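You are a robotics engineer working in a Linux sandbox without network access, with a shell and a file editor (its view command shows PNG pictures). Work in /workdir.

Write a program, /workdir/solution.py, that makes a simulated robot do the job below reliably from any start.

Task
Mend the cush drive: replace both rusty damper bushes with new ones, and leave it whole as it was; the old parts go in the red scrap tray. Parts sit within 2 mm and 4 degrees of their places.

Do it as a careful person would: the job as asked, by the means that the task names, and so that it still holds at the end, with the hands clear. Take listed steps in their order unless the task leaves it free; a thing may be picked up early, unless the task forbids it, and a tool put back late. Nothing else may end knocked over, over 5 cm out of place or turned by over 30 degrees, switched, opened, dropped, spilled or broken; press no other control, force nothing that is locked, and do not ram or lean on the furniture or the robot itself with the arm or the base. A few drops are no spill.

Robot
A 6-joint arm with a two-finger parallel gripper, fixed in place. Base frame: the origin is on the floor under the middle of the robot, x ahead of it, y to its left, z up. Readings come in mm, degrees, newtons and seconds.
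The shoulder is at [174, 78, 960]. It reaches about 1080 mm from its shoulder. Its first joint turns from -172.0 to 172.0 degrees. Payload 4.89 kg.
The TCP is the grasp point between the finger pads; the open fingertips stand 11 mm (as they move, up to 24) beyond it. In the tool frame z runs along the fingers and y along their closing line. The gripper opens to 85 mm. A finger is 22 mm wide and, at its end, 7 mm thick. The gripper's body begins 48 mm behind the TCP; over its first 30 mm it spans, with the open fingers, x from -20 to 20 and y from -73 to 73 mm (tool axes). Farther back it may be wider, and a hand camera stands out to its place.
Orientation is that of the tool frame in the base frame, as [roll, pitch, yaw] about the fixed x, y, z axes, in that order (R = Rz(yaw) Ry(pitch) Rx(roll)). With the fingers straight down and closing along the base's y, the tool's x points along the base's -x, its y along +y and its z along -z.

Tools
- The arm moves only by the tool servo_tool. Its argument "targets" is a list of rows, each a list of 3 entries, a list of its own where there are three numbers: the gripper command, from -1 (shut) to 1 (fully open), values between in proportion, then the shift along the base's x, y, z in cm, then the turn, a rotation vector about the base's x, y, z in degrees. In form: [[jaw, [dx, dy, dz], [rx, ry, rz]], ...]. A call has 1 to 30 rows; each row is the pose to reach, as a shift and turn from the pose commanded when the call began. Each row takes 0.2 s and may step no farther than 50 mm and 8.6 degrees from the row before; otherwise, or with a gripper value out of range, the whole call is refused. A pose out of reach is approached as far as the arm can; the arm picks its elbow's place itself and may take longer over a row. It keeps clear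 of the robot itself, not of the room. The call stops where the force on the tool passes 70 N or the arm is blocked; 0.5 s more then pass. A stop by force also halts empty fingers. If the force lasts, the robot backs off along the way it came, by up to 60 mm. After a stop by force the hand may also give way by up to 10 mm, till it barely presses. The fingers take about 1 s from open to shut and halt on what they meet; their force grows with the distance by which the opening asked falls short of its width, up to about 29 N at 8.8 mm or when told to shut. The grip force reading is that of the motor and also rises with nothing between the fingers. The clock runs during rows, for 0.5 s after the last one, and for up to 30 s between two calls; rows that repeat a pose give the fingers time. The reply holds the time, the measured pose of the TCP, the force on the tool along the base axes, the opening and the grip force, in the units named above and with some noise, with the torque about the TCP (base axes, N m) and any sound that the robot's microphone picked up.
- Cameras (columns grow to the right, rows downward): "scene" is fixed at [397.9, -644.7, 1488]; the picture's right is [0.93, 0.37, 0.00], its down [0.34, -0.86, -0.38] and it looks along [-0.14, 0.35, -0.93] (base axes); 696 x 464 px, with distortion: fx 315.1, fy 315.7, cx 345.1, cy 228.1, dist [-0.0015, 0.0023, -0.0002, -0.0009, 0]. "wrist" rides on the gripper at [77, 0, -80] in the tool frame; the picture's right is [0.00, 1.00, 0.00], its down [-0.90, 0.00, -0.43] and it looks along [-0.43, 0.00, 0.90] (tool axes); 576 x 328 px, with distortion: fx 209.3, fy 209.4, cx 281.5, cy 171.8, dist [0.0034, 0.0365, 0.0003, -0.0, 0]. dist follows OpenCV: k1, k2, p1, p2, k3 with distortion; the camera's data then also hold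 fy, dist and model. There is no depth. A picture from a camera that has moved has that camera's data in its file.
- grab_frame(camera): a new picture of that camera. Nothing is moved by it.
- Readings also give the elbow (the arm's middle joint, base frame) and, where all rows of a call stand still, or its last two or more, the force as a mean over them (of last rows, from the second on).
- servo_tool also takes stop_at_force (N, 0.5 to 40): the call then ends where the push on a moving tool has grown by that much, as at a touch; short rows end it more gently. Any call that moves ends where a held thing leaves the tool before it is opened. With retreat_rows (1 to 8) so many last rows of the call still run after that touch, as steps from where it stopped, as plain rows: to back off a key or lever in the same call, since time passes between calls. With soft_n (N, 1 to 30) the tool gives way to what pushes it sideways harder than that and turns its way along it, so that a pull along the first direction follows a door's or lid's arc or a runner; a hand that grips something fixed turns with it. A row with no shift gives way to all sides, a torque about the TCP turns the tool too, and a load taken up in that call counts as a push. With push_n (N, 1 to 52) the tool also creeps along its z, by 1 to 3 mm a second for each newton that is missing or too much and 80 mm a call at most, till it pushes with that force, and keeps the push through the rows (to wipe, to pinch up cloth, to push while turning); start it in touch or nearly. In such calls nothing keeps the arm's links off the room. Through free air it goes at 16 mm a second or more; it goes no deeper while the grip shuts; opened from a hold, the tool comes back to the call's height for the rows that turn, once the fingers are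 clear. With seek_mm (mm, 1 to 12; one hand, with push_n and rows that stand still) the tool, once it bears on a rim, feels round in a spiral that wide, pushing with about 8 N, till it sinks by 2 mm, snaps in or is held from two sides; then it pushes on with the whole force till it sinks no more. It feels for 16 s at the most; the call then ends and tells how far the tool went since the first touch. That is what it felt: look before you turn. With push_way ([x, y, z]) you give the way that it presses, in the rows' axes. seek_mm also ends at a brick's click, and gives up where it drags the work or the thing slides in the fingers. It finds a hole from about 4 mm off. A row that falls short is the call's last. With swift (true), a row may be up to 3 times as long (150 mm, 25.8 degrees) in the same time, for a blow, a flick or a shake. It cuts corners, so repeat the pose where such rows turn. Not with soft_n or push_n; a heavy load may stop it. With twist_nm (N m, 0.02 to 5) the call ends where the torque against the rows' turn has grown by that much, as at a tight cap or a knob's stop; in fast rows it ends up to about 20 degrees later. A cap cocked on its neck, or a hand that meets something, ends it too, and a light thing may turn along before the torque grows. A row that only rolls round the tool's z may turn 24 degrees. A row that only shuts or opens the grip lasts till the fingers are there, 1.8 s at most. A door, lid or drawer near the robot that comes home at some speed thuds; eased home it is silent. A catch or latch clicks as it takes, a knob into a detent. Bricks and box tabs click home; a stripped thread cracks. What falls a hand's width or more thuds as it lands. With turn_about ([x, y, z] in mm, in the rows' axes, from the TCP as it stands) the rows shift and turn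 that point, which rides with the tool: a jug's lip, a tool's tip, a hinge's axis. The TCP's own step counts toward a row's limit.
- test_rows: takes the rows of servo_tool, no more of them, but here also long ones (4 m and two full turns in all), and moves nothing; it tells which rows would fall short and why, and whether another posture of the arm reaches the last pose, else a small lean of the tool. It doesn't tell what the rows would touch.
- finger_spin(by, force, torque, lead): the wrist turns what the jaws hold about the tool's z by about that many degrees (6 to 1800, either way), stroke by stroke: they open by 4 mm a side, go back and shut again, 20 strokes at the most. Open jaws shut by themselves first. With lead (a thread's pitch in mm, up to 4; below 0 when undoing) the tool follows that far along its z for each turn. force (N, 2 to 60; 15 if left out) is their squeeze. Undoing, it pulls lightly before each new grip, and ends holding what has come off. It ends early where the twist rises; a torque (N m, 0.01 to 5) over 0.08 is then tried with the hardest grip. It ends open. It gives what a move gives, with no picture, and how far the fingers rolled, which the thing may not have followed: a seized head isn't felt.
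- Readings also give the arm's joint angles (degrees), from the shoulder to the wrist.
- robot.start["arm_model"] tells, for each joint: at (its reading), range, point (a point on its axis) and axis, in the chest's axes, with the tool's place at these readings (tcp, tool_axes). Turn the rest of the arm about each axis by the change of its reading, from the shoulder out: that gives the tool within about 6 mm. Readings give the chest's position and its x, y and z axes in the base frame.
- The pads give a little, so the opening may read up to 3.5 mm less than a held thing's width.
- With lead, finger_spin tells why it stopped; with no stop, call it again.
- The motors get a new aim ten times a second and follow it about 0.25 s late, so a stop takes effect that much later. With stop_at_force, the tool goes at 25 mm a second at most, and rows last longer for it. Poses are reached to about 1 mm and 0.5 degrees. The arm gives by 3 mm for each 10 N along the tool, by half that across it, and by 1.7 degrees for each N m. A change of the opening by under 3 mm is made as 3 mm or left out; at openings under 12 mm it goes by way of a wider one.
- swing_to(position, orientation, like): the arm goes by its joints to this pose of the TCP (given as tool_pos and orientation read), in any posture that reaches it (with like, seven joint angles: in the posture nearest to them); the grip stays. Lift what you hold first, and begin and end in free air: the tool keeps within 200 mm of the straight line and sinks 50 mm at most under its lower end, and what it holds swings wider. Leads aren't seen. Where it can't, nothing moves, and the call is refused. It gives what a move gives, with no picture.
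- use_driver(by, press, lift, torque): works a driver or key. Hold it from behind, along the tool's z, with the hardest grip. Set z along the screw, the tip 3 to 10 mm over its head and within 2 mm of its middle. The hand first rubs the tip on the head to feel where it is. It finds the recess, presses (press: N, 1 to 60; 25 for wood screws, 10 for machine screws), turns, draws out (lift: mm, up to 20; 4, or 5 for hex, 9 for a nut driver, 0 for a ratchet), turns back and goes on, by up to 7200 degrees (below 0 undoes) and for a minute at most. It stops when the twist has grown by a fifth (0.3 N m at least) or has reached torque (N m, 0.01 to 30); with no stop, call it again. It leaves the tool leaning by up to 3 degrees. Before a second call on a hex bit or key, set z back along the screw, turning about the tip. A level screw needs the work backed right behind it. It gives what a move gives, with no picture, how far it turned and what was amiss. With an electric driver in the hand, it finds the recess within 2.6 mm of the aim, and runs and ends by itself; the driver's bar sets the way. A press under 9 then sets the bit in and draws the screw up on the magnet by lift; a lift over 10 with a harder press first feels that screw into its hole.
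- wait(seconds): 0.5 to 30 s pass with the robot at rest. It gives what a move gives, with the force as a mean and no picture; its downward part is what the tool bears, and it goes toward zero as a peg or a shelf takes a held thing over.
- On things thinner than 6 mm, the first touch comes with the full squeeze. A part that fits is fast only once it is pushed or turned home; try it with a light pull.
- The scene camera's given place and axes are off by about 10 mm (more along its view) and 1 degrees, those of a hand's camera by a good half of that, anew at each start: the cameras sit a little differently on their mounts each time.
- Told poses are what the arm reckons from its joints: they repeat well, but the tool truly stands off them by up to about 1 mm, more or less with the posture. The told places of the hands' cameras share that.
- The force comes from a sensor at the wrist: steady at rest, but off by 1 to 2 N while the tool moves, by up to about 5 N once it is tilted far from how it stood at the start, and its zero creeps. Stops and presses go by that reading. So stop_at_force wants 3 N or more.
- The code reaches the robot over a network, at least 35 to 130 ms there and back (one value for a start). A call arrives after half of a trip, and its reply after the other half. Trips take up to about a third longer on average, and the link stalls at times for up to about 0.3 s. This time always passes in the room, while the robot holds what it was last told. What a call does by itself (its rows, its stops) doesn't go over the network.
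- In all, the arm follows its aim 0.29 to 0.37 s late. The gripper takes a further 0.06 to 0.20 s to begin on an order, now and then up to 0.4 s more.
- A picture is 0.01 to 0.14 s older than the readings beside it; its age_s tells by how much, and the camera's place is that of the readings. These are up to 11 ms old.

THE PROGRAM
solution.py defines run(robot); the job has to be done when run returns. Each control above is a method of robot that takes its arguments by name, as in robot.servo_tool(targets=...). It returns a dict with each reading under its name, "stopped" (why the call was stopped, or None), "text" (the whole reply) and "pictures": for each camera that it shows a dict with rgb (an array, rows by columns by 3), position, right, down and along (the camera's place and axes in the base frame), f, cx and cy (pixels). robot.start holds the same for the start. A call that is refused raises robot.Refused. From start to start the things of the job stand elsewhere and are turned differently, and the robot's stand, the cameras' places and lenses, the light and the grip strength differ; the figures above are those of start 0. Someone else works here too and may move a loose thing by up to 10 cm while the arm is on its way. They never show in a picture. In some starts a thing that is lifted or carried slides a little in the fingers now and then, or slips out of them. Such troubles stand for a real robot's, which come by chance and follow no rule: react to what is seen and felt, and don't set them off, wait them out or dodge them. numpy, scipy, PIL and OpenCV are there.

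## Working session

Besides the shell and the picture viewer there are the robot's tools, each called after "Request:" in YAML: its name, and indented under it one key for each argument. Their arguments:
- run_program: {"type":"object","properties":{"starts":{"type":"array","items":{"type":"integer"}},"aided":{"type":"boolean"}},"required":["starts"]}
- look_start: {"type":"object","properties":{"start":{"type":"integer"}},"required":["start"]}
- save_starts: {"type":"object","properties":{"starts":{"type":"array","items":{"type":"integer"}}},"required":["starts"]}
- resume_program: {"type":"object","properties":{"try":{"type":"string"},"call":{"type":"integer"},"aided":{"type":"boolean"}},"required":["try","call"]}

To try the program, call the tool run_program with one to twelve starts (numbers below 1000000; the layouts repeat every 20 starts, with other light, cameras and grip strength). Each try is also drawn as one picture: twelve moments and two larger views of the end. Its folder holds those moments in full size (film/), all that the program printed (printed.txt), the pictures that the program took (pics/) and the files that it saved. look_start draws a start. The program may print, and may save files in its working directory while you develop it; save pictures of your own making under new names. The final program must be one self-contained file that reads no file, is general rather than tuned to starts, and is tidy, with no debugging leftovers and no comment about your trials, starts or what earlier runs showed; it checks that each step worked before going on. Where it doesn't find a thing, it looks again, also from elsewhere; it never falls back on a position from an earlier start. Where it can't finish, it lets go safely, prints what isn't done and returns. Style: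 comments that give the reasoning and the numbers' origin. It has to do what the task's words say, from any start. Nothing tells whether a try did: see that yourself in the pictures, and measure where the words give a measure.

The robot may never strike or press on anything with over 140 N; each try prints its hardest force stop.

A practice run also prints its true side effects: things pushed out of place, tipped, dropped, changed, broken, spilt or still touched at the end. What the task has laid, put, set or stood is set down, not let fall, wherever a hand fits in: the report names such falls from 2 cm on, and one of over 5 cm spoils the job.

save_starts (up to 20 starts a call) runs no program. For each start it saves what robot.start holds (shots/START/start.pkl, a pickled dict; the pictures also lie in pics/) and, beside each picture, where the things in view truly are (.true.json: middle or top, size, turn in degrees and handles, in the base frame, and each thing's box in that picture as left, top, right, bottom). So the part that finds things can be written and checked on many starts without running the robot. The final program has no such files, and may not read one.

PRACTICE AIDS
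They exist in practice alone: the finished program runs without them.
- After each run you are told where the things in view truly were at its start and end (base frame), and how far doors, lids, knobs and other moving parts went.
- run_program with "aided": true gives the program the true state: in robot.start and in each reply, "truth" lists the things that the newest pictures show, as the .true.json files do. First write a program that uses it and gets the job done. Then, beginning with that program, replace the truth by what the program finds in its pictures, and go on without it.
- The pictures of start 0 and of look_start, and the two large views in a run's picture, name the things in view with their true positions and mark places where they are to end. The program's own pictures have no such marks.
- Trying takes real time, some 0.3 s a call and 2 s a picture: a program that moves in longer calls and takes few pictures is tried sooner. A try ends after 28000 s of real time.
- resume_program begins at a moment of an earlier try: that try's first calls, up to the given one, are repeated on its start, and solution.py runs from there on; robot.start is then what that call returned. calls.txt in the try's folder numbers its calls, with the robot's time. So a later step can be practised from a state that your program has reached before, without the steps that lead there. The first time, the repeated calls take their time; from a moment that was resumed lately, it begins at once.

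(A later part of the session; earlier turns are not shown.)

```bash
cd /workdir && cat dev/parts/50_job.py
```

```text
# ---------------------------------------------------------------------------------- the job

def square_reach(square, points):
    """How far out from the middle of a square (centre, turn) points lie, along its sides."""
    centre, angle = square
    offset = points - centre
    return np.maximum(abs(offset @ heading(angle)), abs(offset @ heading(angle + 90)))


# Points on the outside of the hand, open round a bush, in the tool's axes: fingertips, knuckles,
# body, camera and wrist.
HAND = np.vstack([box((-11, 11), (-33, 33), (21,)), box((-14, 14), (-45, 45), (-12,)),
                  box((-20, 20), (-73, -36, 0, 36, 73), (-42,)), box((60, 100), (-25, 25), (-62,)),
                  box((-45, 45), (-45, 0, 45), (-110, -150, -190))])


class Job:
    def __init__(self, robot):
        self.robot, self.arm = robot, Arm(robot)
        wrist = robot.start["pictures"]["wrist"]
        self.mount = Mount(wrist, self.arm.pos, self.arm.axes)
        self.cast = colour_cast(wrist)
        self.drive = None         # the axle's foot, at the height of the bench top
        self.pins = None          # direction of the first pocket
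        self.map = None
        self.stops = []           # places from above which the whole bench is seen
        self.tray = None          # its centre and turn
        self.spares = []          # tops of the new bushes that stand on the bench
        self.scrapped = []        # tops of the old ones in the tray
        self.carrier = None       # top of the boss while the carrier lies on the bench
        self.held = None          # top of the held part, in the tool's axes
        self.source = None        # where that top was, and the tool's axes, when it was gripped

    # ---- getting about, and looking

    def above(self, point, height):
        """The spot `height` over the bench top at this place."""
        return at_height(point, self.drive[2] + height)

    def cross_to(self, point, axes, height=CROSSING):
        """Up, across and only then down, to this height over the bench at `point`."""
        arm = self.arm
        z = max(self.drive[2] + height, point[2] + 60.0)
        arm.rise(z)
        if arm.aim[2] > z + 10.0:
            arm.approach(arm.within_reach(at_height(point, arm.aim[2])), axes)
        arm.approach(arm.within_reach(at_height(point, z)), axes)

    def look(self, laden=False):
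        arm = self.arm
        picture = self.robot.grab_frame(camera="wrist")["pictures"]["wrist"]
        return View(picture, self.cast, self.mount, (arm.pos, arm.axes), arm.opening, laden)

    def look_down_on(self, point, z, spin=0.0):
        """A wide view from the TCP height `z`. The camera looks 25 degrees forward and the fingers
        hide the picture's lower part, so the tool stands a little short of the point."""
        arm = self.arm
        yaw = arm.easy_yaw(point) + spin
        arm.rise(z, 30.0)
        arm.open(85)
        stand = arm.within_reach(at_height(point + 40 * heading(yaw), z))
        arm.approach(stand, pointing_down(yaw), 45.0)
        return self.look()

    def look_round(self, point, height=CROSSING):
        """Three views from different sides, to place something of unknown height."""
        views = []
        for spin in (-70, 0, 70):
            self.cross_to(point + 50 * UP, pointing_down(self.arm.easy_yaw(point) + spin), height)
            self.arm.open(85)
            views.append(self.look())
        return views

    # ---- finding the drive, and with it the camera's true place on the hand

    def find_drive(self):
        """The sprocket's centre to about 10 mm."""
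        arm = self.arm
        heights = arm.base[2] + np.arange(-260.0, 20.0, 20.0)
        scene = self.robot.start["pictures"]["scene"]
        contrast, seen = find_sprocket(View(scene, colour_cast(scene)), arm.base, 1000, heights)
        # If the fixed camera doesn't show it, the hand looks round the robot.
        start = bearing(arm.pos - arm.base)
        sweep = sorted(range(-120, 121, 40), key=lambda angle: abs(angle - start))
        guesses = [seen] if contrast > 0.25 else []
        guesses += [arm.base + 620 * heading(angle) for angle in sweep]
        for guess in guesses:
            # The leaflets on the benches reach to about 50 over the shoulder; the tips stay above.
            picture = self.look_down_on(guess, arm.base[2] + 100.0).picture
            self.cast = colour_cast(picture)
            view = View(picture, self.cast, self.mount, (arm.pos, arm.axes))
            contrast, seen = find_sprocket(view, guess, 350, heights)
            if contrast > 0.25:
                view = self.look_down_on(seen, seen[2] + 200)
                contrast, seen = find_sprocket(view, seen, 150, seen[2] + np.arange(-45, 46, 5))
                if contrast > 0.25:
                    return seen
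        raise GiveUp("the cush drive wasn't found")

    def adjust(self, views, boss, height_error):
        """Fit the camera's mount and the boss's place to its sightings from all `views`."""
        for search in (22.0, 3.0):
            rings = [(view, find_rings(view, boss, BOSS_EDGES, search)) for view in views]
            sightings = [(view, view.project(ring)) for view, ring in rings if ring is not None]
            if len(sightings) < 6:
                return None
            level = boss[2]

            def misses(x):
                # Weights: 0.2 pixel a sighting; the mount is told to about 5 mm and 0.6 degrees.
                self.mount.correction = x[:6]
                off = [(view.project(x[6:]) - pixel) / 0.2 for view, pixel in sightings]
                priors = [x[:3] / 5, x[3:6] / 0.6, [(x[8] - level) / height_error]]
                return np.concatenate(off + priors)

            fit = least_squares(misses, np.concatenate([self.mount.correction, boss]),
                                loss="soft_l1", f_scale=2.0)
            self.mount.correction, boss = fit.x[:6], fit.x[6:]
            print('adjust', len(sightings), fit.x.round(2).tolist(), np.std(fit.fun[:-7]).round(2))  # DEV
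        return boss

    def measure_drive(self):
        """Sight the boss from all round, which also shows how the camera sits on the hand. With
        the tool upright the pictures can't tell the camera's height from the boss's, so the
        fingertips then feel for the sprocket."""
        arm = self.arm
        for _ in range(2):
            boss, views = self.find_drive() + DISC_DROP * UP, []
            for spin, back, side, up in ((0, 0, 0, 120), (-80, 0, -50, 95), (-80, 0, 0, 55),
                                         (0, -60, 0, 60), (80, 0, 0, 55), (80, 0, 50, 95),
                                         (40, 10, 0, 110), (0, 0, 0, 50)):
                axes = pointing_down(arm.easy_yaw(boss) + spin)
                arm.approach(arm.within_reach(boss + axes @ [back, side, -up]), axes)
                views.append(self.look())
                if len(views) == 1:
                    heights = boss[2] - DISC_DROP + np.arange(-21, 22, 3)
                    boss = find_sprocket(views[0], boss, 120, heights)[1] + DISC_DROP * UP
            boss = self.adjust(views, boss, 30.0)
            if boss is None:
                continue
            self.pins = carrier_turn(views, boss)
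            felt = self.touch_carrier(boss, self.carrier_axes(boss, UP, self.pins), 25.0)
            arm.rise(arm.aim[2] + 45)
            if felt is not None:
                self.mount.correction[2] -= felt - boss[2]
                boss = self.adjust(views, at_height(boss, felt), 0.1)
                if boss is not None:
                    self.drive = boss - BOSS_SEATED * UP
                    return
        raise GiveUp("the carrier's boss can't be made out")

    # ---- the bench

    def sweep(self, spin):
        """Views from above, going on to wherever most of the bench is still far from one."""
        arm = self.arm
        views, self.stops = [], [self.drive]
        disc = np.linalg.norm(level_grid(np.zeros(3), 150, BenchMap.CELL), axis=-1) < 150
        while len(views) < min(len(self.stops), 7):
            views.append(self.look_down_on(self.stops[-1], self.drive[2] + OVERVIEW, spin))
            bench = BenchMap(views, self.drive)
            wanted = (bench.depth < 20) & (bench.distance(self.drive) < 540)
            wanted &= bench.distance(arm.base) < arm.reach(self.drive[2] + 60)
            for stop in self.stops:
                wanted &= bench.distance(stop) > 150
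            gain = correlate(wanted, disc / disc.sum()) * wanted
            if gain.max() > 0.15:
                self.stops.append(bench.grid[peak(gain)])
        return views

    def survey(self):
        """Map the bench and find the tray and the new bushes, from other sides too if need be."""
        views = []
        for spin in (0, 80, -80):
            views += self.sweep(spin)
            self.map = BenchMap(views, self.drive)
            self.tray = find_tray(views, self.drive, 620, self.drive)
            self.spares = [top for top in find_bushes(views, self.drive[2] + BUSH_H)
                           if self.may_be_spare(top)]
            if self.tray and len(self.spares) >= 2:
                break
        if not self.tray:
            raise GiveUp("the scrap tray wasn't found")

    def may_be_spare(self, top):
        """Within reach, with bare bench beside it, and so not a ring on the drive, the carrier or
        a leaflet."""
        arm, bench = self.arm, self.map
        return (apart(top, arm.base) < arm.reach(top[2] + 36) + 10
                and bench.at(bench.top & (bench.depth < BUSH_R + 8), top)
                and apart(top, self.drive) > HUB_R
                and (self.carrier is None or apart(top, self.carrier) > DISC_R))

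    def posts(self):
        """The known things as (place, radius, height); the tray's rim is a row of thin posts."""
        posts = [(self.drive, HUB_R + 4, BUSH_SEATED), (self.drive, 8.0, AXLE_TOP)]
        if self.carrier is not None:
            posts += [(self.carrier, DISC_R, CARRIER_H - DISC_DROP),
                      (self.carrier, BOSS_R, CARRIER_H)]
        posts += [(top, BUSH_R, top[2] - self.drive[2]) for top in self.spares + self.scrapped]
        centre, angle = self.tray
        for side in angle + np.arange(0, 360, 90):
            middle = centre + TRAY_SIDE / 2 * heading(side)
            posts += [(middle + along * heading(side + 90), 3.0, TRAY_RIM)
                      for along in range(-60, 61, 15)]
        return posts

    def straddles_tray(self, tcp, axes):
        """True if the open fingers would reach down on either side of the tray's wall."""
        tips = tcp + box((0,), (-28, 28), (21,)) @ axes.T
        inside = square_reach(self.tray, tips) < TRAY_SIDE / 2
        return inside[0] != inside[1] and tips[:, 2].min() < self.drive[2] + TRAY_RIM

    def crowding(self, tcp, axes):
        """Summed squares of how much nearer than 15 the hand would come to each known thing."""
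        points, total = tcp + HAND @ axes.T, 1e4 * self.straddles_tray(tcp, axes)
        for place, radius, height in self.posts():
            gaps = np.maximum(np.linalg.norm((points - place)[:, :2], axis=1) - radius,
                              points[:, 2] - self.drive[2] - height)
            total += max(15.0 - gaps.min(), 0.0) ** 2
        return total

    def roomiest_axes(self, tcp, yaws=None):
        """Of these yaws, or of any, the one with the most room for the hand, else the easiest."""
        easy = self.arm.easy_yaw(tcp)
        spins = np.arange(-120, 121, 15) if yaws is None else wrap(np.array(yaws) - easy)
        return pointing_down(easy + min(spins, key=lambda spin: abs(spin) / 4
                                        + self.crowding(tcp, pointing_down(easy + spin))))

    def parking_place(self, avoid):
        """The nearest roomy spot for the carrier. Its pins need bench under them; its sprocket
        may hang over the bench's edge, but must leave the fingers room round the new bushes."""
        bench, arm = self.map, self.arm
        taken = bench.top & ~bench.free
        taken |= square_reach(self.tray, bench.grid) < TRAY_SIDE / 2 + 6
        taken |= square_reach((self.drive, self.pins + 45), bench.grid) < HUB_R + 4
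        room = np.minimum(bench.room(~taken) - DISC_R, bench.room(bench.top) - POCKET_CIRCLE - 22)
        for place in self.spares + avoid:
            room = np.minimum(room, bench.distance(place) - DISC_R - BUSH_R - 12)
        out = bench.distance(arm.base)
        room[out > arm.reach(self.drive[2] + CROSSING) - 5] = -1e3
        # Beyond the drive stand the leaflets, so going farther out costs extra.
        score = (np.minimum(room, 25.0) + 20.0 * np.minimum(room - 3.0, 0.0)
                 - bench.distance(self.drive) / 25.0
                 - np.maximum(out - apart(self.drive, arm.base) - 60, 0) / 8.0)
        # Parallax makes things look wider on the map than they are: 10 of overlap is still room.
        score[room < -10.0] = -1e4
        for _, place in peaks(score, bench.grid, -1e3, 20.0, 25):
            # A little to spare, because at its very limit the arm may or may not get there.
            beyond = place + 10.0 * heading(bearing(place - self.drive))
            if arm.can_reach(self.above(beyond, CROSSING), arm.aim_axes):
                print('park', place.round(), room[peak(-bench.distance(place))].round())  # DEV
                return place
        raise GiveUp("there is no room for the carrier on the bench")

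    # ---- gripping and setting down

    def close_on(self, top, width, edges=None, axis=UP):
        """With the fingers round its place: grip the part if it is still there, and note how it
        sits in the hand. Where it has rings, they are looked for before and after."""
        arm = self.arm
        opening = arm.jaw

        def sight():
            return find_rings(self.look(), top, edges, 4.0, axis) if edges else top

        # On the hub a part may be wedged askew. Elsewhere it squares up, and a wider opening
        # means that something is pinched along with it.
        slack = 4.0 if apart(top, self.drive) < HUB_R else 1.2
        if sight() is not None and arm.shut_on(width, slack):
            seen = sight()
            if seen is not None:
                self.held, self.source = arm.axes.T @ (seen - arm.pos), (seen, arm.aim_axes)
                return True
        arm.open(opening)
        return False

    def carry(self, goal, axes):
        """Take the held part to above the TCP place `goal`. It keeps low, rising only for what is
        in its way, so that it can't fall far if it slips."""
        arm, bench = self.arm, self.map
        radius, height = (DISC_R, CARRIER_H) if arm.holding > 2 * BUSH_R else (BUSH_R, BUSH_H)
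        # A bush may stand anywhere by now. Other things on the map have an unknown height; the 40
        # round the known ones is their own parallax.
        posts = self.posts()
        unknown = bench.top & ~bench.free & (square_reach(self.tray, bench.grid) > TRAY_SIDE / 2)
< truncated lines 287-469 >
...ins enter the bushes 21 over it.
                    seat = self.above(self.drive, BOSS_SEATED)
                    if not tilt_of(axis) and self.ease_in(seat, axes, 39.0, 16.0):
                        arm.feel(arm.aim - 22 * UP, 10.0)
                        self.let_go()
                    else:
                        self.park_carrier()
            except Slipped:
                self.let_go()
            pose = self.locate_carrier(arm.aim)
            if self.carrier_is_home(*pose):
                return
        raise GiveUp("the carrier wouldn't go home")

    # ---- the bushes

    def pocket(self, index):
        """The top of a bush that is home in this pocket."""
        return self.above(self.drive + POCKET_CIRCLE * heading(self.pins + 90 * index), BUSH_SEATED)

    def pocket_axes(self, index):
        """The fingers close along the pockets' circle, where the axle leaves them room."""
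        easy = self.arm.easy_yaw(self.drive)
        return pointing_down(easy + wrap(self.pins + 90 * index - easy, 180.0))

    def inspect(self):
        """What each pocket holds. The camera stands nearly over the axle, which then hides none."""
        arm = self.arm
        axes = pointing_down(arm.easy_yaw(self.drive))
        self.cross_to(self.drive - 50 * axes[:, 0], axes)
        arm.open(85)
        view = self.look()
        return ["rusty" if rusty_share(view, top) > 0.4
                else "empty" if find_rings(view, top, BUSH_EDGES, 3.0) is None else "sound"
                for top in map(self.pocket, range(4))]

    def grip_bush(self, top, axes, depth, opening, edges=None):
        arm = self.arm
        arm.open(opening)
        arm.approach(at_height(top, arm.aim[2]), axes)
        if arm.feel(top + (tip_reach(2 * BUSH_R) - depth) * UP, 5.0):
            # The tips have met something. If they are well down the bush's sides, that will do.
            if arm.pos[2] - tip_reach(opening) > top[2] - 11.0:
                return False
            arm.go(arm.aim + 2.5 * UP)
        return self.close_on(top, 2 * BUSH_R, edges)

    def grip_in_pocket(self, index):
        top, axes = self.pocket(index), self.pocket_axes(index)
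        self.cross_to(top, axes)
        return self.grip_bush(top, axes, OLD_GRIP, WIDE)

    def look_in_tray(self):
        """Find the tray afresh, and the rusty bushes in it. Returns how many there are."""
        arm = self.arm
        for spin in (0, 70, -70):
            centre = self.tray[0]
            axes = pointing_down(arm.easy_yaw(centre) + spin)
            self.cross_to(centre - 20 * axes[:, 0], axes)
            view = self.look(laden=bool(arm.holding))
            tray = find_tray([view], centre, 200, self.drive)
            if tray:
                middle = self.above(tray[0], TRAY_FLOOR + BUSH_H - 3)
                self.scrapped = [spot for spot in find_spots(view, rust_brown, middle, 110)
                                 if square_reach(tray, spot) < TRAY_SIDE / 2 - 8]
                self.tray = tray
                return len(self.scrapped)
        raise GiveUp("the scrap tray is no longer found")

    def set_in_tray(self):
        """Stand the held bush in the tray, away from what is in it already."""
        arm = self.arm
        # It can have slid by the depth of the grip; on the rim it would stand 22 high.
        allowed = 16.0
        for _ in range(3):
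            centre = self.tray[0]
            easy = arm.easy_yaw(centre)
            away = bearing(centre - self.scrapped[0]) if self.scrapped else easy + 180
            top = self.above(centre + 24 * heading(away), TRAY_FLOOR + BUSH_H)
            if self.lower(top, pointing_down(easy + wrap(away - easy, 180.0)), 4.0) < allowed:
                self.let_go()
                return
            # If the tray is where it was, it isn't the rim, and the bush only hangs low.
            self.look_in_tray()
            allowed = 26.0 if apart(centre, self.tray[0]) < 10.0 else 16.0
        raise GiveUp("the old bush can't be set down in the tray")

    def take_spare(self):
        """Take the first of the new bushes off the list and grip it. It may have been moved, so it
        is sought afresh, first widely and then from close by."""
        arm = self.arm
        last = self.spares.pop(0)
        for _ in range(4):
            self.cross_to(last, pointing_down(arm.easy_yaw(last)))
            arm.open(85)
            tops = [top for top in find_bushes([self.look()], last[2])
                    if apart(top, last) < 150 and self.may_be_spare(top)]
            if not tops:
                return False
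            last = tops[np.argmin([apart(top, last) for top in tops])]
            self.spares = [other for other in self.spares if apart(other, last) > 25]
            axes = self.roomiest_axes(last)
            self.cross_to(last, axes)
            arm.approach(arm.within_reach(last + 60 * UP))
            top = find_rings(self.look(), last, BUSH_EDGES, 8.0)
            if top is not None and self.grip_bush(top, axes, NEW_GRIP, SNUG, BUSH_EDGES):
                return True
        return False

    def press_bush(self, index):
        """Press on the bush in a pocket with the fingertips. Returns how much too high it then
        stands; in an empty pocket they go on to 4 too low."""
        arm = self.arm
        touch = self.pocket(index) + tip_reach(20) * UP
        arm.rise(touch[2] + 40)
        arm.open(20)
        arm.go(touch + 40 * UP, self.pocket_axes(index))
        arm.feel(touch - 4 * UP, 4.0)
        if arm.pos[2] > touch[2] + 1.0:
            arm.feel(touch - 6 * UP, 15.0)
            arm.go(arm.aim + 8 * UP)
            arm.feel(touch - 4 * UP, 4.0)
        print('pressed', arm.pos[2] - touch[2])  # DEV
        return arm.pos[2] - touch[2]

    def insert(self, index):
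        """Put the held bush into an empty pocket. The fingers bring it in till their tips are
        just over the hub, and it slips the rest of the way, about 9, by its own weight."""
        arm = self.arm
        entry = BUSH_H - NEW_GRIP - 1.0
        top = self.above(self.pocket(index), POCKET_RIM + BUSH_H - entry)
        if not self.ease_in(top, self.pocket_axes(index), entry, entry - 5.0):
            self.put_back()
            self.spares.append(self.source[0])
            return False
        arm.creep(top[2] + tip_reach(2 * BUSH_R) - NEW_GRIP)
        arm.open(46)
        return abs(self.press_bush(index)) < 1.5

    # ---- a bush that has got away

    def other_bushes(self):
        """Centres of the bushes that are accounted for."""
        tops = [self.pocket(index) for index in range(4)] + self.spares + self.scrapped
        return np.array(tops) - BUSH_H / 2 * UP

    def stray_on_hub(self, colour):
        """It would lie in a hollow between the pockets, or across them."""
        guesses = [self.above(self.drive + 46 * heading(angle), height)
                   for angle in range(0, 360, 30) for height in (80, 88, 96)]
        views = self.look_round(self.above(self.drive, POCKET_RIM))
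        return fit_bush(views, colour, guesses, self.other_bushes())

    def stray_on_bench(self, colour):
        """Spots of the bush's colour are looked at closely, where there were none at the outset.
        It may lie on the bench, in the tray, on its rim or on the sprocket."""
        bench = self.map
        known = bench.distance(self.drive) < HUB_R + 60
        known |= square_reach(self.tray, bench.grid) < 100
        likely = (known | (bench.depth < 12.0)) & (bench.distance(self.drive) > HUB_R)
        likely &= bench.distance(self.carrier) > BOSS_R + 8
        # Anything else over 90 wide may be a leaflet; within 100 of it, the hand stays above it.
        tall = bench.room(~bench.top | known | (bench.depth < 45)) < 45 + 100
        for spin in (0, 80, -80):
            tried = list(self.other_bushes())
            for stop in [self.drive, self.tray[0], self.source[0]] + self.stops[1:]:
                view = self.look_down_on(stop, self.drive[2] + OVERVIEW, spin)
                for spot in find_spots(view, colour, self.above(stop, BUSH_R), 260):
                    if bench.at(likely, spot) and all(apart(spot, other) > 22 for other in tried):
                        tried.append(spot)
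                        ray = view.pose()[0] - spot
                        guesses = [spot + ray / ray[2] * up for up in (1, 13, 25, 37)]
                        self.arm.rise(self.drive[2] + OVERVIEW, 30.0)
                        views = self.look_round(spot, OVERVIEW if bench.at(tall, spot) else CROSSING)
                        stray = fit_bush(views, colour, guesses, self.other_bushes())
                        if stray and bench.at(likely, stray[0]):
                            return stray
        raise GiveUp("a bush is missing")

    def grip_stray(self, centre, axis):
        """Grip it across its axis, with the tips 6 beyond that. Where the axle or something else
        leaves no room for a finger, they close along its lean instead: that rights a bush that
        is cocked in a pocket, and takes a lying one by its ends."""
        top, across = centre + BUSH_R * UP, bearing(axis) + np.array([0, 180])
        ways = [(None, WIDE)] if tilt_of(axis) < 15 else [(across, SNUG), (across + 90, WIDE)]
        for yaws, opening in ways:
            axes = self.roomiest_axes(top, yaws)
            if self.straddles_tray(top, axes):
                continue
            self.cross_to(top, axes)
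            if self.grip_bush(top, axes, BUSH_R + 6.0, opening):
                # Its height is the least sure: with its foot hidden, it seems up to 9 too high.
                self.held[2] += 6.0
                return True
        # If it has rolled under the sprocket's edge, the carrier has to make way for the next try.
        if apart(centre, self.carrier) < DISC_R + 30 and centre[2] < self.carrier[2] - DISC_DROP:
            self.set_carrier_aside(self.locate_carrier(self.carrier), [centre])
        return False

    def stand_up(self, axis):
        """Stand the held bush, whose axis this is, on a free spot. The hand leans by up to 60 for
        that, camera upward; the bush does the rest, as it falls upright from within 45. One that
        is held by its ends is only laid down, where the next grip has room."""
        arm, bench = self.arm, self.map
        x, y, z = arm.axes.T @ axis
        tilt = np.degrees(np.arctan2(x, -z)) % 180
        lean = min(tilt, 60.0) if tilt < 100 and abs(y) < 0.5 else 0.0
        room = bench.room(bench.free & bench.top)
        for place, radius, _ in self.posts():
            room = np.minimum(room, bench.distance(place) - radius)
        # Farther out than the drive, the camera could meet a leaflet.
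        room[(room < 35) | (bench.distance(arm.base) > apart(self.drive, arm.base) + 60)] = -1e4
        score = np.minimum(room, 60) - bench.distance(arm.aim) / 20
        for _, place in peaks(score, bench.grid, -1e3, 30.0, 20):
            top = self.above(place, BUSH_H)
            # The wrist leans toward the robot, but not straight at it, where its joint ends.
            for yaw in arm.easy_yaw(place) + np.array([135, -135]):
                axes = turn(-lean * heading(yaw + 90)) @ pointing_down(yaw)
                if self.crowding(top, axes) == 0:
                    self.carry(top, pointing_down(yaw))
                    print('stand', top.round(), lean, yaw - arm.easy_yaw(place))  # DEV
                    if arm.approach(arm.aim, axes) and tilt_of(-arm.axes[:, 2]) > lean - 5:
                        self.lower(top, axes, 5.0)
                        self.let_go()
                        self.spares.insert(0, top)
                        return
                    arm.approach(arm.aim, pointing_down(yaw))
        raise GiveUp("there is no room to stand a bush up")

    # ---- changing the bushes

    def scrap_bush(self, index):
        """Take the rusty bush from this pocket to the tray. If it slips, it is picked up again,
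        wherever it has landed."""
        before, stray = len(self.scrapped), None
        for _ in range(6):
            try:
                if self.grip_stray(*stray) if stray else self.grip_in_pocket(index):
                    self.set_in_tray()
                    if self.look_in_tray() > before:
                        return
            except Slipped:
                self.let_go()
            stray = self.stray_on_hub(rust_brown)
            if not stray and self.inspect()[index] != "rusty":
                stray = self.stray_on_bench(rust_brown)
        raise GiveUp("an old bush wouldn't go into the tray")

    def recover_spare(self, index):
        """A new bush is unaccounted for: find it and stand it on the bench again. True if it
        turns out to be home in its pocket."""
        stray = self.stray_on_hub(steel_grey)
        if not stray:
            proud = self.press_bush(index)
            if abs(proud) < 1.5:
                return True
            if proud > 0:
                stray = self.pocket(index) + (proud - BUSH_H / 2) * UP, UP
        stray = stray or self.stray_on_bench(steel_grey)
        if self.grip_stray(*stray):
            self.stand_up(stray[1])
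        return False

    def renew_bush(self, index, wanted):
        """Bring a new bush into this pocket; `wanted` of them should still be on the bench."""
        for _ in range(10):
            try:
                if len(self.spares) < wanted:
                    if self.recover_spare(index):
                        return
                elif self.take_spare() and self.insert(index):
                    return
            except Slipped:
                self.let_go()
        raise GiveUp("a new bush wouldn't go home")

    def swap_bushes(self):
        self.look_in_tray()
        worn = [index for index, state in enumerate(self.inspect()) if state == "rusty"]
        if len(worn) != 2:
            raise GiveUp("the two rusty bushes can't be made out")
        # One at a time: a bush that slips then has only its own pocket to fall into.
        for count, index in enumerate(worn):
            self.scrap_bush(index)
            self.renew_bush(index, len(worn) - count)
        if set(self.inspect()) != {"sound"}:
            raise GiveUp("not every pocket holds a sound bush")


def run(robot):
    job = Job(robot)
    steps = [("finding the drive", job.measure_drive),
             ("finding the tray and the new bushes", job.survey),
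             ("taking off the sprocket carrier", job.take_off_carrier),
             ("changing the bushes", job.swap_bushes),
             ("putting the carrier back on", job.put_on_carrier)]
    try:
        while steps:
            steps[0][1]()
            steps.pop(0)
        print("Done: both bushes are changed and the carrier is home.")
    except (GiveUp, robot.Refused) as why:
        print(f"Not done: {', '.join(name for name, _ in steps)}; {why}.")
        job.withdraw()
```

```bash
cd /workdir && sed -n 280,475p dev/parts/50_job.py
```

```text
        in its way, so that it can't fall far if it slips."""
        arm, bench = self.arm, self.map
        radius, height = (DISC_R, CARRIER_H) if arm.holding > 2 * BUSH_R else (BUSH_R, BUSH_H)
        # A bush may stand anywhere by now. Other things on the map have an unknown height; the 40
        # round the known ones is their own parallax.
        posts = self.posts()
        unknown = bench.top & ~bench.free & (square_reach(self.tray, bench.grid) > TRAY_SIDE / 2)
        for place, size, _ in posts + [(self.source[0], radius, height)]:
            unknown &= bench.distance(place) > size + 40
        room = bench.room(~unknown)

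        def level(point):
            tops = [top for place, size, top in posts if apart(point, place) < size + radius + 14]
            return max(tops + [AXLE_TOP if bench.at(room, point) < radius else BUSH_H])

        path = np.linspace(arm.aim, goal, int(apart(arm.aim, goal) / 5) + 2)
        levels = [level(point) for point in path]
        levels = np.maximum(levels[:-1], levels[1:])
        # What falls on the hub's edge is thrown about, so the hand neither halts nor turns there.
        levels[levels >= BUSH_SEATED] = levels.max()
        for leg in np.flatnonzero(np.diff(levels, append=-1.0)):
            z = self.drive[2] + levels[leg] + HEADROOM + height + self.held[2]
            if z < arm.aim[2] - 3.0:
                arm.go(at_height(arm.aim, z), step=15.0)
            arm.rise(z, 8.0)
            arm.approach(arm.within_reach(at_height(path[leg + 1], z)),
                         axes if levels[leg] == levels.min() else None, 20.0)

    def lower(self, top, axes, force):
        """Carry the held part over to where its top belongs, and lower it till it bears.
        Returns how far the hand stands too high: by an obstacle, or by the part's having slid."""
        arm = self.arm
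        seat = top - axes @ self.held
        self.carry(seat, axes)
        arm.go(at_height(seat, min(arm.aim[2], seat[2] + 50.0)), axes, 15.0)
        arm.feel(seat - HEADROOM * UP, force)
        print('lower', (arm.pos - seat).round(1))  # DEV
        return arm.pos[2] - seat[2]

    def ease_in(self, top, axes, entry, enough):
        """Ease the held part into its hole, toward where its top is at `top`. It meets the hole's
        mouth `entry` above that, and is in once it is no more than `enough` above."""
        arm = self.arm
        goal = top - axes @ self.held
        self.carry(goal, axes)
        arm.go(goal + (entry + HEADROOM) * UP, axes, 15.0)
        arm.travel(goal + (entry + 1.5) * UP, axes, 0.4, stop_at_force=3.0)
        lowest, stalls = arm.pos[2], 0
        while stalls < 16:
            stopped = arm.creep(goal[2])
            print('ease', (arm.pos - goal).round(1), stopped)  # DEV
            if arm.pos[2] < goal[2] + enough:
                return True
            stalls = 0 if arm.pos[2] < lowest - 1.0 else stalls + 1
            lowest = min(lowest, arm.pos[2])
            if stopped:
                # On the chamfer, 1.8 wide, each touch brings it nearer. If touches gain nothing it
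                # stands on the flat rim, and places round the goal are tried.
                spot = arm.pos
                if stalls > 2 and stalls % 2:
                    spot = goal + (1.0 + 0.1 * stalls) * heading(69.0 * stalls)
                arm.travel(at_height(spot, arm.pos[2] + 1.5), axes, 2.5)
        return False

    def let_go(self):
        arm = self.arm
        arm.open(arm.opening + 14)
        arm.rise(self.drive[2] + CROSSING)

    def put_back(self):
        self.lower(*self.source, 8.0)
        self.let_go()

    def withdraw(self):
        """After giving up: what is still held goes back where it came from, and the hand rises."""
        try:
            if self.arm.holding:
                self.put_back()
            elif self.drive is not None:
                self.let_go()
        except (GiveUp, Slipped, self.robot.Refused):
            print("The hand couldn't be emptied and drawn clear.")

    # ---- the carrier

    def carrier_axes(self, boss, axis, pins):
        """The easiest yaw at which the fingers come down between the bolt heads; if the carrier
        leans, the one at which they meet its sprocket at the same height."""
        easy = self.arm.easy_yaw(boss)
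        if tilt_of(axis):
            return pointing_down(easy + wrap(bearing(axis) - easy, 180.0))
        return pointing_down(easy + wrap(pins + 45 - easy, 90.0))

    def touch_carrier(self, boss, axes, doubt):
        """Touch the sprocket on both sides of the boss. Returns the height of the boss's top."""
        arm = self.arm
        touch = boss + (tip_reach(55) - DISC_DROP) * UP
        arm.open(55)
        arm.go(touch + (doubt + 25) * UP, axes)
        if arm.feel(touch - doubt * UP, 4.0):
            return arm.pos[2] - tip_reach(arm.opening) + DISC_DROP
        return None

    def locate_carrier(self, around):
        """The carrier as it lies now: the top of its boss, its axis and the direction of a pin."""
        heights = self.drive[2] + np.arange(30.0, 141.0, 10.0)
        for place in [around, around] + self.stops:
            view = self.look_down_on(place, self.drive[2] + OVERVIEW)
            contrast, sprocket = find_sprocket(view, place, 320, heights)
            if contrast > 0.25:
                views = self.look_round(sprocket)
                pose = fit_carrier(views, sprocket)
                if pose:
                    # Of the four alike pins, the one nearest to where the first one was.
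                    pins = self.pins + wrap(carrier_turn(views, pose[0]) - self.pins, 90.0)
                    print('carrier', (pose[0] - self.drive).round(1), tilt_of(pose[1]), pins - self.pins)  # DEV
                    return (*pose, pins)
        raise GiveUp("the carrier wasn't found with its boss upward")

    def grip_carrier(self, boss, axis, pins):
        arm = self.arm
        middle = boss - DISC_DROP / 2 * (axis - UP)
        axes = self.carrier_axes(boss, axis, pins)
        self.cross_to(middle, axes)
        felt = self.touch_carrier(middle, axes, 8.0)
        # A touch as high as the boss's top means that it is no longer between the fingers.
        if felt is None or felt > boss[2] + 12.0:
            return False
        # As they shut, the tips reach on by 2.
        arm.go(arm.aim + 2.0 * UP)
        self.carrier = None
        top = boss if tilt_of(axis) else at_height(boss, felt)
        return self.close_on(top, 2 * BOSS_R, BOSS_EDGES, axis)

    def park_carrier(self, avoid=()):
        """Set the held carrier on the bench; elsewhere, if it meets something on the way down."""
        arm, avoid = self.arm, list(avoid)
        for _ in range(3):
            place = self.parking_place(avoid)
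            if self.lower(self.above(place, CARRIER_H), arm.aim_axes, 10.0) < 26.0:
                self.let_go()
                return
            avoid.append(place)
        raise GiveUp("the carrier can't be set down on the bench")

    def set_carrier_aside(self, pose, avoid=()):
        for _ in range(6):
            parked = False
            try:
                if self.grip_carrier(*pose):
                    self.park_carrier(avoid)
                    parked = True
            except Slipped:
                self.let_go()
            boss, axis, _ = pose = self.locate_carrier(self.arm.aim)
            if parked and not tilt_of(axis) and boss[2] - self.drive[2] < CARRIER_H + 10.0:
                self.carrier = boss
                return
        raise GiveUp("the carrier wouldn't stay in the fingers")

    def take_off_carrier(self):
        self.set_carrier_aside((self.above(self.drive, BOSS_SEATED), UP, self.pins))

    def carrier_is_home(self, boss, axis, pins):
        """True if it sits well within the 2 mm and 4 degrees that the task allows. The height is
        taken by touch, after a press if it stands proud."""
        arm = self.arm
        seat = self.above(self.drive, BOSS_SEATED)
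        if (tilt_of(axis) or apart(boss, seat) > 1.5 or abs(pins - self.pins) > 3
                or boss[2] > seat[2] + 15):
            return False
        axes = self.carrier_axes(seat, UP, pins)
        self.cross_to(seat, axes)
        felt = self.touch_carrier(seat, axes, 5.0)
        if felt is not None and felt > seat[2] + 1.0:
            arm.feel(arm.aim - 20 * UP, 25.0)
            felt = self.touch_carrier(seat, axes, 5.0)
        arm.rise(self.drive[2] + CROSSING)
        print('felt', None if felt is None else felt - seat[2])  # DEV
        return felt is not None and abs(felt - seat[2]) < 1.2

    def put_on_carrier(self):
        arm = self.arm
        pose = self.locate_carrier(self.carrier)
        for _ in range(6):
            _, axis, pins = pose
            try:
                if self.grip_carrier(*pose):
                    axes = turn((self.pins - pins) * UP) @ arm.aim_axes
                    # The axle enters 39 over the seat, the pins enter the bushes 21 over it.
                    seat = self.above(self.drive, BOSS_SEATED)
                    if not tilt_of(axis) and self.ease_in(seat, axes, 39.0, 16.0):
                        arm.feel(arm.aim - 22 * UP, 10.0)
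                        self.let_go()
                    else:
                        self.park_carrier()
```

```bash
cd /workdir && cat dev/parts/10_head.py dev/parts/20_arm.py dev/parts/90_dev.py; cat dev/ed.py dev/s3.sh
```

```text
"""Mend the cush drive: lift the sprocket carrier off, swap the rusty damper bushes, refit it.

Lengths are in mm, angles in degrees, forces in N, places in the robot's base frame.
"""
import cv2
import numpy as np
from scipy import ndimage
from scipy.optimize import least_squares, minimize
from scipy.spatial.transform import Rotation

UP = np.array([0.0, 0.0, 1.0])

# The parts, as measured by camera and by touch. Heights count from the bench top.
BUSH_R, BUSH_H = 16.0, 31.0
POCKET_CIRCLE = 42.0      # radius on which the four pockets, and the carrier's pins, lie
POCKET_RIM = 71.0
BUSH_SEATED = 83.0        # top of a bush that is home: it stands 12 proud of its pocket
AXLE_TOP = 121.5
HUB_R = 76.0
CARRIER_H = 54.0          # from the pins' ends to the top of the boss
BOSS_SEATED = 116.0       # top of the boss when the carrier is home
BOSS_R = 21.0
DISC_DROP = 18.0          # the yellow sprocket's upper face lies this far under the boss's top
DISC_R = 76.0
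TRAY_SIDE, TRAY_RIM, TRAY_FLOOR = 125.0, 26.0, 4.0

OLD_GRIP = 10.7           # how deep the fingers take a seated bush, of the 12 that it stands proud
NEW_GRIP = 20.0           # and a free one, which has to withstand the push into its pocket
SNUG, WIDE = 48.0, 56.0   # openings round a bush: 32 wide as it stands, up to 45 if it leans
CROSSING = 195.0          # TCP height for the empty hand, and for the carrier over the axle
HEADROOM = 16.0           # under a carried part: it may slide down in the fingers by about 10
OVERVIEW = 300.0          # TCP height for wide views; the standing leaflets reach to about 270

# Circular edges on the top faces: (radius, +1 where it gets brighter outward, else -1).
BOSS_EDGES = ((16.85, 1),)
BUSH_EDGES = ((6.7, 1), (8.8, -1), (14.2, 1))


class GiveUp(Exception):
    """The job can't go on."""


class Slipped(Exception):
    """The held part has left the fingers."""


def heading(angle):
    return np.array([np.cos(np.radians(angle)), np.sin(np.radians(angle)), 0.0])


def bearing(vector):
    return float(np.degrees(np.arctan2(vector[1], vector[0])))


def wrap(angle, period=360.0):
    return (angle + period / 2) % period - period / 2


def at_height(point, z):
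    return np.array([point[0], point[1], z], float)


def apart(a, b):
    """Distance seen from above."""
    return float(np.hypot(a[0] - b[0], a[1] - b[1]))


def turn(vector):
    return Rotation.from_rotvec(vector, degrees=True).as_matrix()


def tilt_of(axis):
    return float(np.degrees(np.arccos(np.clip(axis[2], -1.0, 1.0))))


def lean_of(axis):
    """The level rotation vector that takes the vertical to `axis`."""
    return heading(bearing(axis) + 90) * tilt_of(axis)


def tilted(axis):
    """The base axes, leant over so that z lies along `axis`."""
    return turn(lean_of(axis))


def pointing_down(yaw):
    """Tool axes with the fingers down and the hand camera standing out toward `yaw`."""
    x = heading(yaw)
    return np.column_stack([x, np.cross(-UP, x), -UP])


def tip_reach(opening):
    """How far the fingertips stand beyond the TCP (felt on a table at these openings)."""
    return float(np.interp(opening, [20, 32, 42, 55, 70, 85], [24.0, 23.0, 22.1, 20.0, 16.2, 10.7]))


# ---------------------------------------------------------------------------------- the arm

class Arm:
    """Straight moves to absolute poses, on top of servo_tool's relative rows."""

    def __init__(self, robot):
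        self.robot = robot
        self.note(robot.start)
        self.aim, self.aim_axes = self.pos, self.axes
        self.jaw = self.opening
        self.holding = None       # width of the held part
        self.base = np.array(robot.start["arm_model"]["point"][0]) + robot.start["chest position"]

    def note(self, reply):
        self.pos = np.array(reply["tool_pos"], float)
        self.axes = Rotation.from_euler("xyz", reply["orientation"], degrees=True).as_matrix()
        self.opening = reply["opening"]

    def easy_yaw(self, point):
        """Camera toward the robot: mid-range for the wrist, and away from what stands behind."""
        return bearing(self.base - point)

    def reach(self, z):
        """Radius round the first joint that the upright tool reaches. From the arm model: upper
        arm and forearm are 817 together (800 keeps the elbow bent), and the wrist lies 100 inside
        and 242 above the TCP."""
        return 100.0 + np.sqrt(max(800.0 ** 2 - (z + 242.0 - self.base[2]) ** 2, 0.0))

    def within_reach(self, point):
        """The point, drawn in toward the robot as far as needed."""
        share = min(1.0, self.reach(point[2]) / apart(point, self.base))
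        return at_height(self.base + (point - self.base) * share, point[2])

    def rows(self, shifts, turns):
        jaw = float(np.clip(self.jaw / 42.5 - 1.0, -1.0, 1.0))
        return [[jaw, (s / 10.0).tolist(), t.tolist()] for s, t in zip(shifts, turns)]

    def spin_to(self, axes):
        return Rotation.from_matrix(axes @ self.aim_axes.T).as_rotvec(degrees=True)

    def can_reach(self, point, axes):
        rows = self.rows([point - self.aim], [self.spin_to(axes)])
        return "fall short" not in self.robot.test_rows(targets=rows)["text"]

    def send(self, shifts, turns, **options):
        """One servo call. Returns why it stopped, or an empty string."""
        reply = self.robot.servo_tool(targets=self.rows(shifts, turns), **options)
        self.note(reply)
        stopped = reply["stopped"] or ""
        end, end_axes = self.aim + shifts[-1], turn(turns[-1]) @ self.aim_axes
        if "measured one" in stopped or "out of reach" in reply["text"] or "soft_n" in options:
            end, end_axes = self.pos, self.axes
        elif stopped:
            length = max(float(shifts[-1] @ shifts[-1]), 1e-6)
            share = float(np.clip((self.pos - self.aim) @ shifts[-1] / length, 0.0, 1.0))
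            end, end_axes = self.aim + shifts[-1] * share, turn(turns[-1] * share) @ self.aim_axes
        # Each call lands about 0.4 off its aim, independently, so the aim is kept by dead
        # reckoning; in free air it is drawn gently to the reading so that it can't drift.
        if not options:
            end = end + 0.2 * (self.pos - end)
            lean = Rotation.from_matrix(self.axes @ end_axes.T).as_rotvec(degrees=True)
            end_axes = turn(0.2 * lean) @ end_axes
        self.aim, self.aim_axes = end, end_axes
        if self.holding and ("left the tool" in stopped or self.opening < self.holding - 6.0):
            self.holding = None
            raise Slipped
        return stopped

    def travel(self, point, axes, step, **options):
        """Rows along a straight line, at most `step` and 7 degrees each, 30 to a call."""
        axes = self.aim_axes if axes is None else axes
        for _ in range(6):
            shift, spin = point - self.aim, self.spin_to(axes)
            count = int(np.ceil(max(np.linalg.norm(shift) / step, np.linalg.norm(spin) / 7.0, 1.0)))
            shares = np.arange(1, min(count, 30) + 1)[:, None] / count
            stopped = self.send(shift * shares, spin * shares, **options)
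            if "left the tool" in stopped:
                continue          # nothing was held: the fingertips have only come off something
            if stopped or count <= 30:
                break
        return stopped

    def approach(self, point, axes=None, step=30.0):
        """Move through free air as far as the arm can. True if it got there."""
        if axes is not None:
            # The last joint has no full turn, so long turns pass through its mid-range.
            easy = self.easy_yaw((self.aim + point) / 2)
            now, then = (wrap(bearing(a[:, 0]) - easy) for a in (self.aim_axes, axes))
            if abs(now - then) > 170.0:
                self.approach((self.aim + point) / 2, pointing_down(easy + (now + then) / 2), step)
        left = np.inf
        while np.linalg.norm(self.pos - point) < left - 4.0:
            left = np.linalg.norm(self.pos - point)
            stopped = self.travel(point, axes, step)
            if stopped:
                raise GiveUp(f"the arm was stopped on its way: {stopped}")
            if np.linalg.norm(self.pos - point) < 4.0:
                return True
            # Far round, a straight line leads the elbow into the robot's own mast. Swinging the
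            # first joint on a little gets it past.
            swing = wrap(bearing(point - self.base) - bearing(self.pos - self.base))
            if abs(swing) > 8.0 and not self.holding:
                turned = turn(np.copysign(8.0, swing) * UP) @ (self.pos - self.base)
                self.travel(self.base + turned, None, step)
        # A row that falls short ends the call, so the turn is finished on the spot.
        self.aim = self.pos
        self.travel(self.pos, axes, step)
        return False

    def go(self, point, axes=None, step=30.0):
        if not self.approach(point, axes, step):
            raise GiveUp(f"the arm can't reach {np.round(point)}")

    def feel(self, point, force, axes=None):
        """Move slowly until the push has grown by `force`. True if something was met."""
        return bool(self.travel(point, axes, 2.5, stop_at_force=force))

    def creep(self, z):
        """Down toward `z`, 12 at most, at 2 mm a second and giving way sideways, so that a chamfer
        can lead the held part. A push of 5 N would tip it between the pads; this stops at 3."""
        point = at_height(self.aim, max(z, self.aim[2] - 11.9))
        return bool(self.travel(point, None, 0.4, stop_at_force=3.0, soft_n=1.0))

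    def rise(self, z, step=10.0):
        """Straight up to `z`. Close in and far round, the elbow would meet the robot's own mast;
        the hand then edges outward, where it doesn't."""
        for _ in range(4):
            if self.aim[2] > z - 3.0 or self.approach(self.within_reach(at_height(self.aim, z)),
                                                      step=step):
                return
            self.approach(self.aim + 25.0 * heading(bearing(self.aim - self.base)))
        raise GiveUp("the arm can't rise clear")

    def stay(self, rows=1, **options):
        return self.send(np.zeros((rows, 3)), np.zeros((rows, 3)), **options)

    def open(self, opening):
        self.holding = None
        if abs(opening - self.jaw) > 0.5:
            self.jaw = opening
            self.stay()

    def shut_on(self, width, slack):
        """Grip with full force. True if the opening is that of the part, or up to `slack` more."""
        self.jaw = 0.0
        self.stay()
        if width - 2.0 < self.opening < width + slack:
            self.holding = width
        return self.holding is not None




# DEV logging wrapper
import pickle, sys, traceback
QUALITY = []
DROP = dict(most=3, carrier=0, rusty=0.6, new=0.8, stray=0, rows=(3, 24)) # dict(most=3, carrier=0.8, rusty=0, new=0, stray=0, rows=(5, 30))
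SEED = 0
import builtins
_f = open('dev.txt', 'w')
def print(*a):
    builtins.print(*a, file=_f, flush=True)
    if a and str(a[0]).startswith(('Not done', 'Done')): builtins.print(str(a[0])[:4] if a[0][0] == 'D' else a[0], CLOCK[0])
LOG = []
_look = Job.look
def _logged(self, *a, **k):
    v = _look(self, *a, **k)
    tag = sys._getframe(1).f_code.co_name
    LOG.append(dict(tag=tag, pic=v.picture, p=self.arm.pos.copy(), R=self.arm.axes.copy(), opening=self.arm.opening,
                    held=self.arm.holding, laden=bool(k.get('laden')), corr=self.mount.correction.copy(), truth=TRUTH[0]))
    if QUALITY: print('   q', QUALITY); QUALITY.clear()
    if self.carrier is not None: PARKED[0] = self.carrier
    print(f'[view {len(LOG)-1} {tag} call {CALLS[0]}]')
    return v
Job.look = _logged
PARKED = [None]; CLOCK = [0]; TRUTH = [None]; CALLS = [0]; JOB = []
_init = Job.__init__
def _init2(self, robot): _init(self, robot); JOB.append(self)
Job.__init__ = _init2
class _Spy:
    def __init__(s, robot):
        s.r = robot; s.start = robot.start; s.Refused = robot.Refused
        s.dropped = s.was = False; s.carry = -1
        w = robot.start['pictures'].get('wrist', dict(position=[1], f=1))
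        rng = np.random.default_rng(int(abs(np.sum(w['position']) * 1000 + w['f'] * 100)) + SEED)
        s.rng = rng; s.left = None; s.count = 0
    def grab_frame(s, **k):
        rep = s.r.grab_frame(**k); CALLS[0] += 1; TRUTH[0] = rep.get('truth'); return rep
    def servo_tool(s, **k):
        drop = False
        f = sys._getframe(1); stack = []
        while f: stack.append(f.f_code.co_name); f = f.f_back
        arm = JOB[0].arm
        if 'shut_on' in stack:
            s.left = None
            first = 'grip_in_pocket' in stack or 'take_spare' in stack
            if DROP and s.count < DROP['most'] and s.rng.random() < DROP['carrier' if 'grip_carrier' in stack else 'rusty' if 'grip_in_pocket' in stack else 'new' if first else 'stray']:
                s.left = int(s.rng.integers(*DROP['rows']))
        if s.left is not None and arm.holding and DROP.get('hub'):
            rows = k['targets']; j = JOB[0]
            P = [arm.aim + 10 * np.array(r[1]) for r in rows]
            ok = [i for i, p in enumerate(P) if apart(p, j.drive) < 75 and p[2] - j.drive[2] > 122 and not (set(k) - {'targets'})]
            if ok and s.rng.random() < 0.6:
                n = int(s.rng.choice(ok)); jaw = (arm.holding + 9) / 42.5 - 1; s.left = None; s.count += 1
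                k = dict(targets=rows[:n] + [[jaw] + r[1:] for r in rows[n:n + 1]]); drop = True
                print('DROP', arm.holding, (P[n] - j.drive).round(), [n for n in stack if n in ('scrap_bush', 'renew_bush')])
        elif s.left is not None and arm.holding and 'carry' in stack:
            rows = k['targets']
            if s.left < len(rows):
                n = s.left; jaw = (arm.holding + 9) / 42.5 - 1; s.left = None; s.count += 1
                k = dict(targets=rows[:n] + [[jaw] + r[1:] for r in rows[n:n + 3]]); drop = True
                print('DROP', arm.holding, [n for n in stack if n in ('scrap_bush', 'renew_bush', 'take_off_carrier', 'put_on_carrier')])
            else: s.left -= len(rows)
        rep = s.r.servo_tool(**k); CALLS[0] += 1
        if drop: rep = dict(rep, stopped='the held thing left the tool; the commanded pose is now the measured one'); JOB[0].arm.jaw = JOB[0].arm.holding + 9
        o = {a: b for a, b in k.items() if a != 'targets'}
        f = sys._getframe(1); names = []
        while f and len(names) < 9: names.append(f.f_code.co_name); f = f.f_back
        who = [n for n in names if n not in ('send', 'travel', 'go', 'approach', 'stay', 'feel', 'rise', 'creep')][0]
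        print(f" {CALLS[0]} {who} n={len(k['targets'])} {o or ''} p={rep['tool_pos']} o={rep['orientation']} F={rep['contact_force']} w={rep['opening']} g={rep['grip_force']} {(rep['stopped'] or '')[:60]} {rep.get('sound','')}{[l[45:130] for l in rep['text'].splitlines() if 'out of reach' in l] or ''}{[l for l in rep['text'].splitlines() if 'sound' in l or 'heard' in l] or ''}")
        if 'left the tool' in (rep['stopped'] or '') and not drop: builtins.print('SLIP', who, JOB[0].arm.holding, 'call', CALLS[0], (np.array(rep['tool_pos']) - JOB[0].drive).round(), 'from', (JOB[0].source[0] - JOB[0].drive).round())
        CLOCK[0] = rep['clock']
        return rep
    def __getattr__(s, n):
        def call(**k): CALLS[0] += 1; return getattr(s.r, n)(**k)
        return call
_run = run
def run(robot):
    try:
        resumed(_Spy(robot)) if RESUME else _run(_Spy(robot))
    finally:
        if QUALITY: print('   q', QUALITY)
        j = JOB[0]
        state = {k: v for k, v in j.__dict__.items() if k not in ('robot', 'arm', 'map', 'mount') and not callable(v)}
        state = {k: v for k, v in state.items() if isinstance(v, (np.ndarray, float, int, tuple, type(None))) or k in ('spares', 'pockets')}
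        pickle.dump(dict(log=LOG, start=robot.start, state=state, told=(j.mount.told_pos, j.mount.told_axes), corr=j.mount.correction, parked=PARKED[0]), open('log.pkl', 'wb'))
RESUME = ('032_start125', """
job.spares = SP; job.look_in_tray(); print(job.scrapped)
stray = job.stray_on_hub(rust_brown)
assert job.grip_stray(*stray); job.set_in_tray(); builtins.print(job.look_in_tray())
worn = [i for i, s in enumerate(job.inspect()) if s == 'empty']
for n, i in enumerate(worn): job.renew_bush(i, len(worn) - n)
job.put_on_carrier()
""")
RESUME = ('038_start56', """
job.spares = []; job.look_in_tray(); job.source = (job.tray[0], np.eye(3))
index = job.inspect().index('empty'); builtins.print(index, job.carrier)
job.renew_bush(index, 1); builtins.print(job.inspect())
job.put_on_carrier()
""")
RESUME = None
def resumed(robot):
    D = pickle.load(open(f'/workdir/runs/{RESUME[0]}/log.pkl', 'rb')); L = D['log']
    now = robot.start; robot.start = D['start']
    job = Job(robot); job.arm.note(now); job.arm.aim, job.arm.aim_axes, job.arm.jaw = job.arm.pos, job.arm.axes, job.arm.opening
    job.__dict__.update(D['state']); job.mount.correction = D['corr']
    tags = [e['tag'] for e in L]; a = max(i for i, t in enumerate(tags) if t == 'measure_drive') + 1; b = tags.index('sight')
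    views = [View(e['pic'], job.cast, job.mount, (e['p'], e['R']), e['opening']) for e in L[a:b]]
    job.map = BenchMap(views, job.drive); job.stops = [at_height(v.tool[0] - 40 * v.tool[1][:, 0], job.drive[2]) for v in views]
    job.carrier = job.carrier if job.carrier is not None else D['parked']
    SP = [t for t in find_bushes(views, job.drive[2] + BUSH_H) if job.map.at(job.map.top, t) and job.may_be_spare(t)]
    try:
        exec(RESUME[1], dict(globals(), job=job, SP=SP)); print('Done')
    except GiveUp as why: print('Not done', why); builtins.print(why)
def aftermath(job):
    arm = job.arm; arm.holding = None
    if job.drive is None: return
    arm.open(85); arm.stay(5); at = arm.aim.copy(); arm.rise(job.drive[2] + 290)
    v = job.look_down_on(at, job.drive[2] + 290)
    for t in TRUTH[0] or []:
        if 'bush' in t['name'] or 'carrier' in t['name']:
            d = np.array(t['centre']) - job.drive
            if not (t['tilt'] < 3 and (abs(d[2] - 67) < 2 or abs(d[2] - 19) < 2)): builtins.print(t['name'], d.round(), 'r', np.hypot(*d[:2]).round(), 'tilt', t['tilt'])
    easy = arm.easy_yaw(at)
    for spin in (-70, 70, 0):
        axes = pointing_down(easy + spin)
        arm.go(arm.within_reach(job.above(at, 215)), axes); job.look()
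BIAS = 0
_ease = Job.ease_in
def _biased(self, top, axes, entry, enough):
    if BIAS:
        rng = np.random.default_rng(int(abs(self.drive[0]) * 1000) + CALLS[0])
        off = BIAS * heading(rng.uniform(0, 360)); yaw = rng.choice([-2, 2]) if entry > 30 else 0
        print('bias', off.round(1), yaw); top = top + off; axes = turn(yaw * UP) @ axes
    return _ease(self, top, axes, entry, enough)
Job.ease_in = _biased
def sub(path, old, new):
    s=open(path).read(); assert s.count(old)==1,(path,old,s.count(old)); open(path,'w').write(s.replace(old,new))
def between(path,a,b,new):
    s=open(path).read(); assert s.count(a)==1,(a,s.count(a)); i=s.index(a); j=s.index(b,i) if b else len(s); open(path,'w').write(s[:i]+new+s[j:])
P='/workdir/dev/parts/'
H,A,V,F,T,J,DEV=[P+n for n in ('10_head.py','20_arm.py','30_view.py','40_find.py','45_fit.py','50_job.py','90_dev.py')]
#!/bin/bash
# short form: only drops, accepted strays, results
cd /workdir; for r in runs/$1_start${2:-*}; do echo -n "${r#runs/}: "; grep -oE "^DROP.*|\('stray', np.float64\(0\.(3[89]|[4-9])[^]]*\][^)]*\)|^pressed.{4}|^Not.*" $r/dev.txt | sed -E "s/np\.float64//g; s/[()']//g; s/ +/ /g; s/,//g; s/\.[0-9]([] ])/\1/g; s/_bush//" | head -22 | tr '\n' ';'; echo; done
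```

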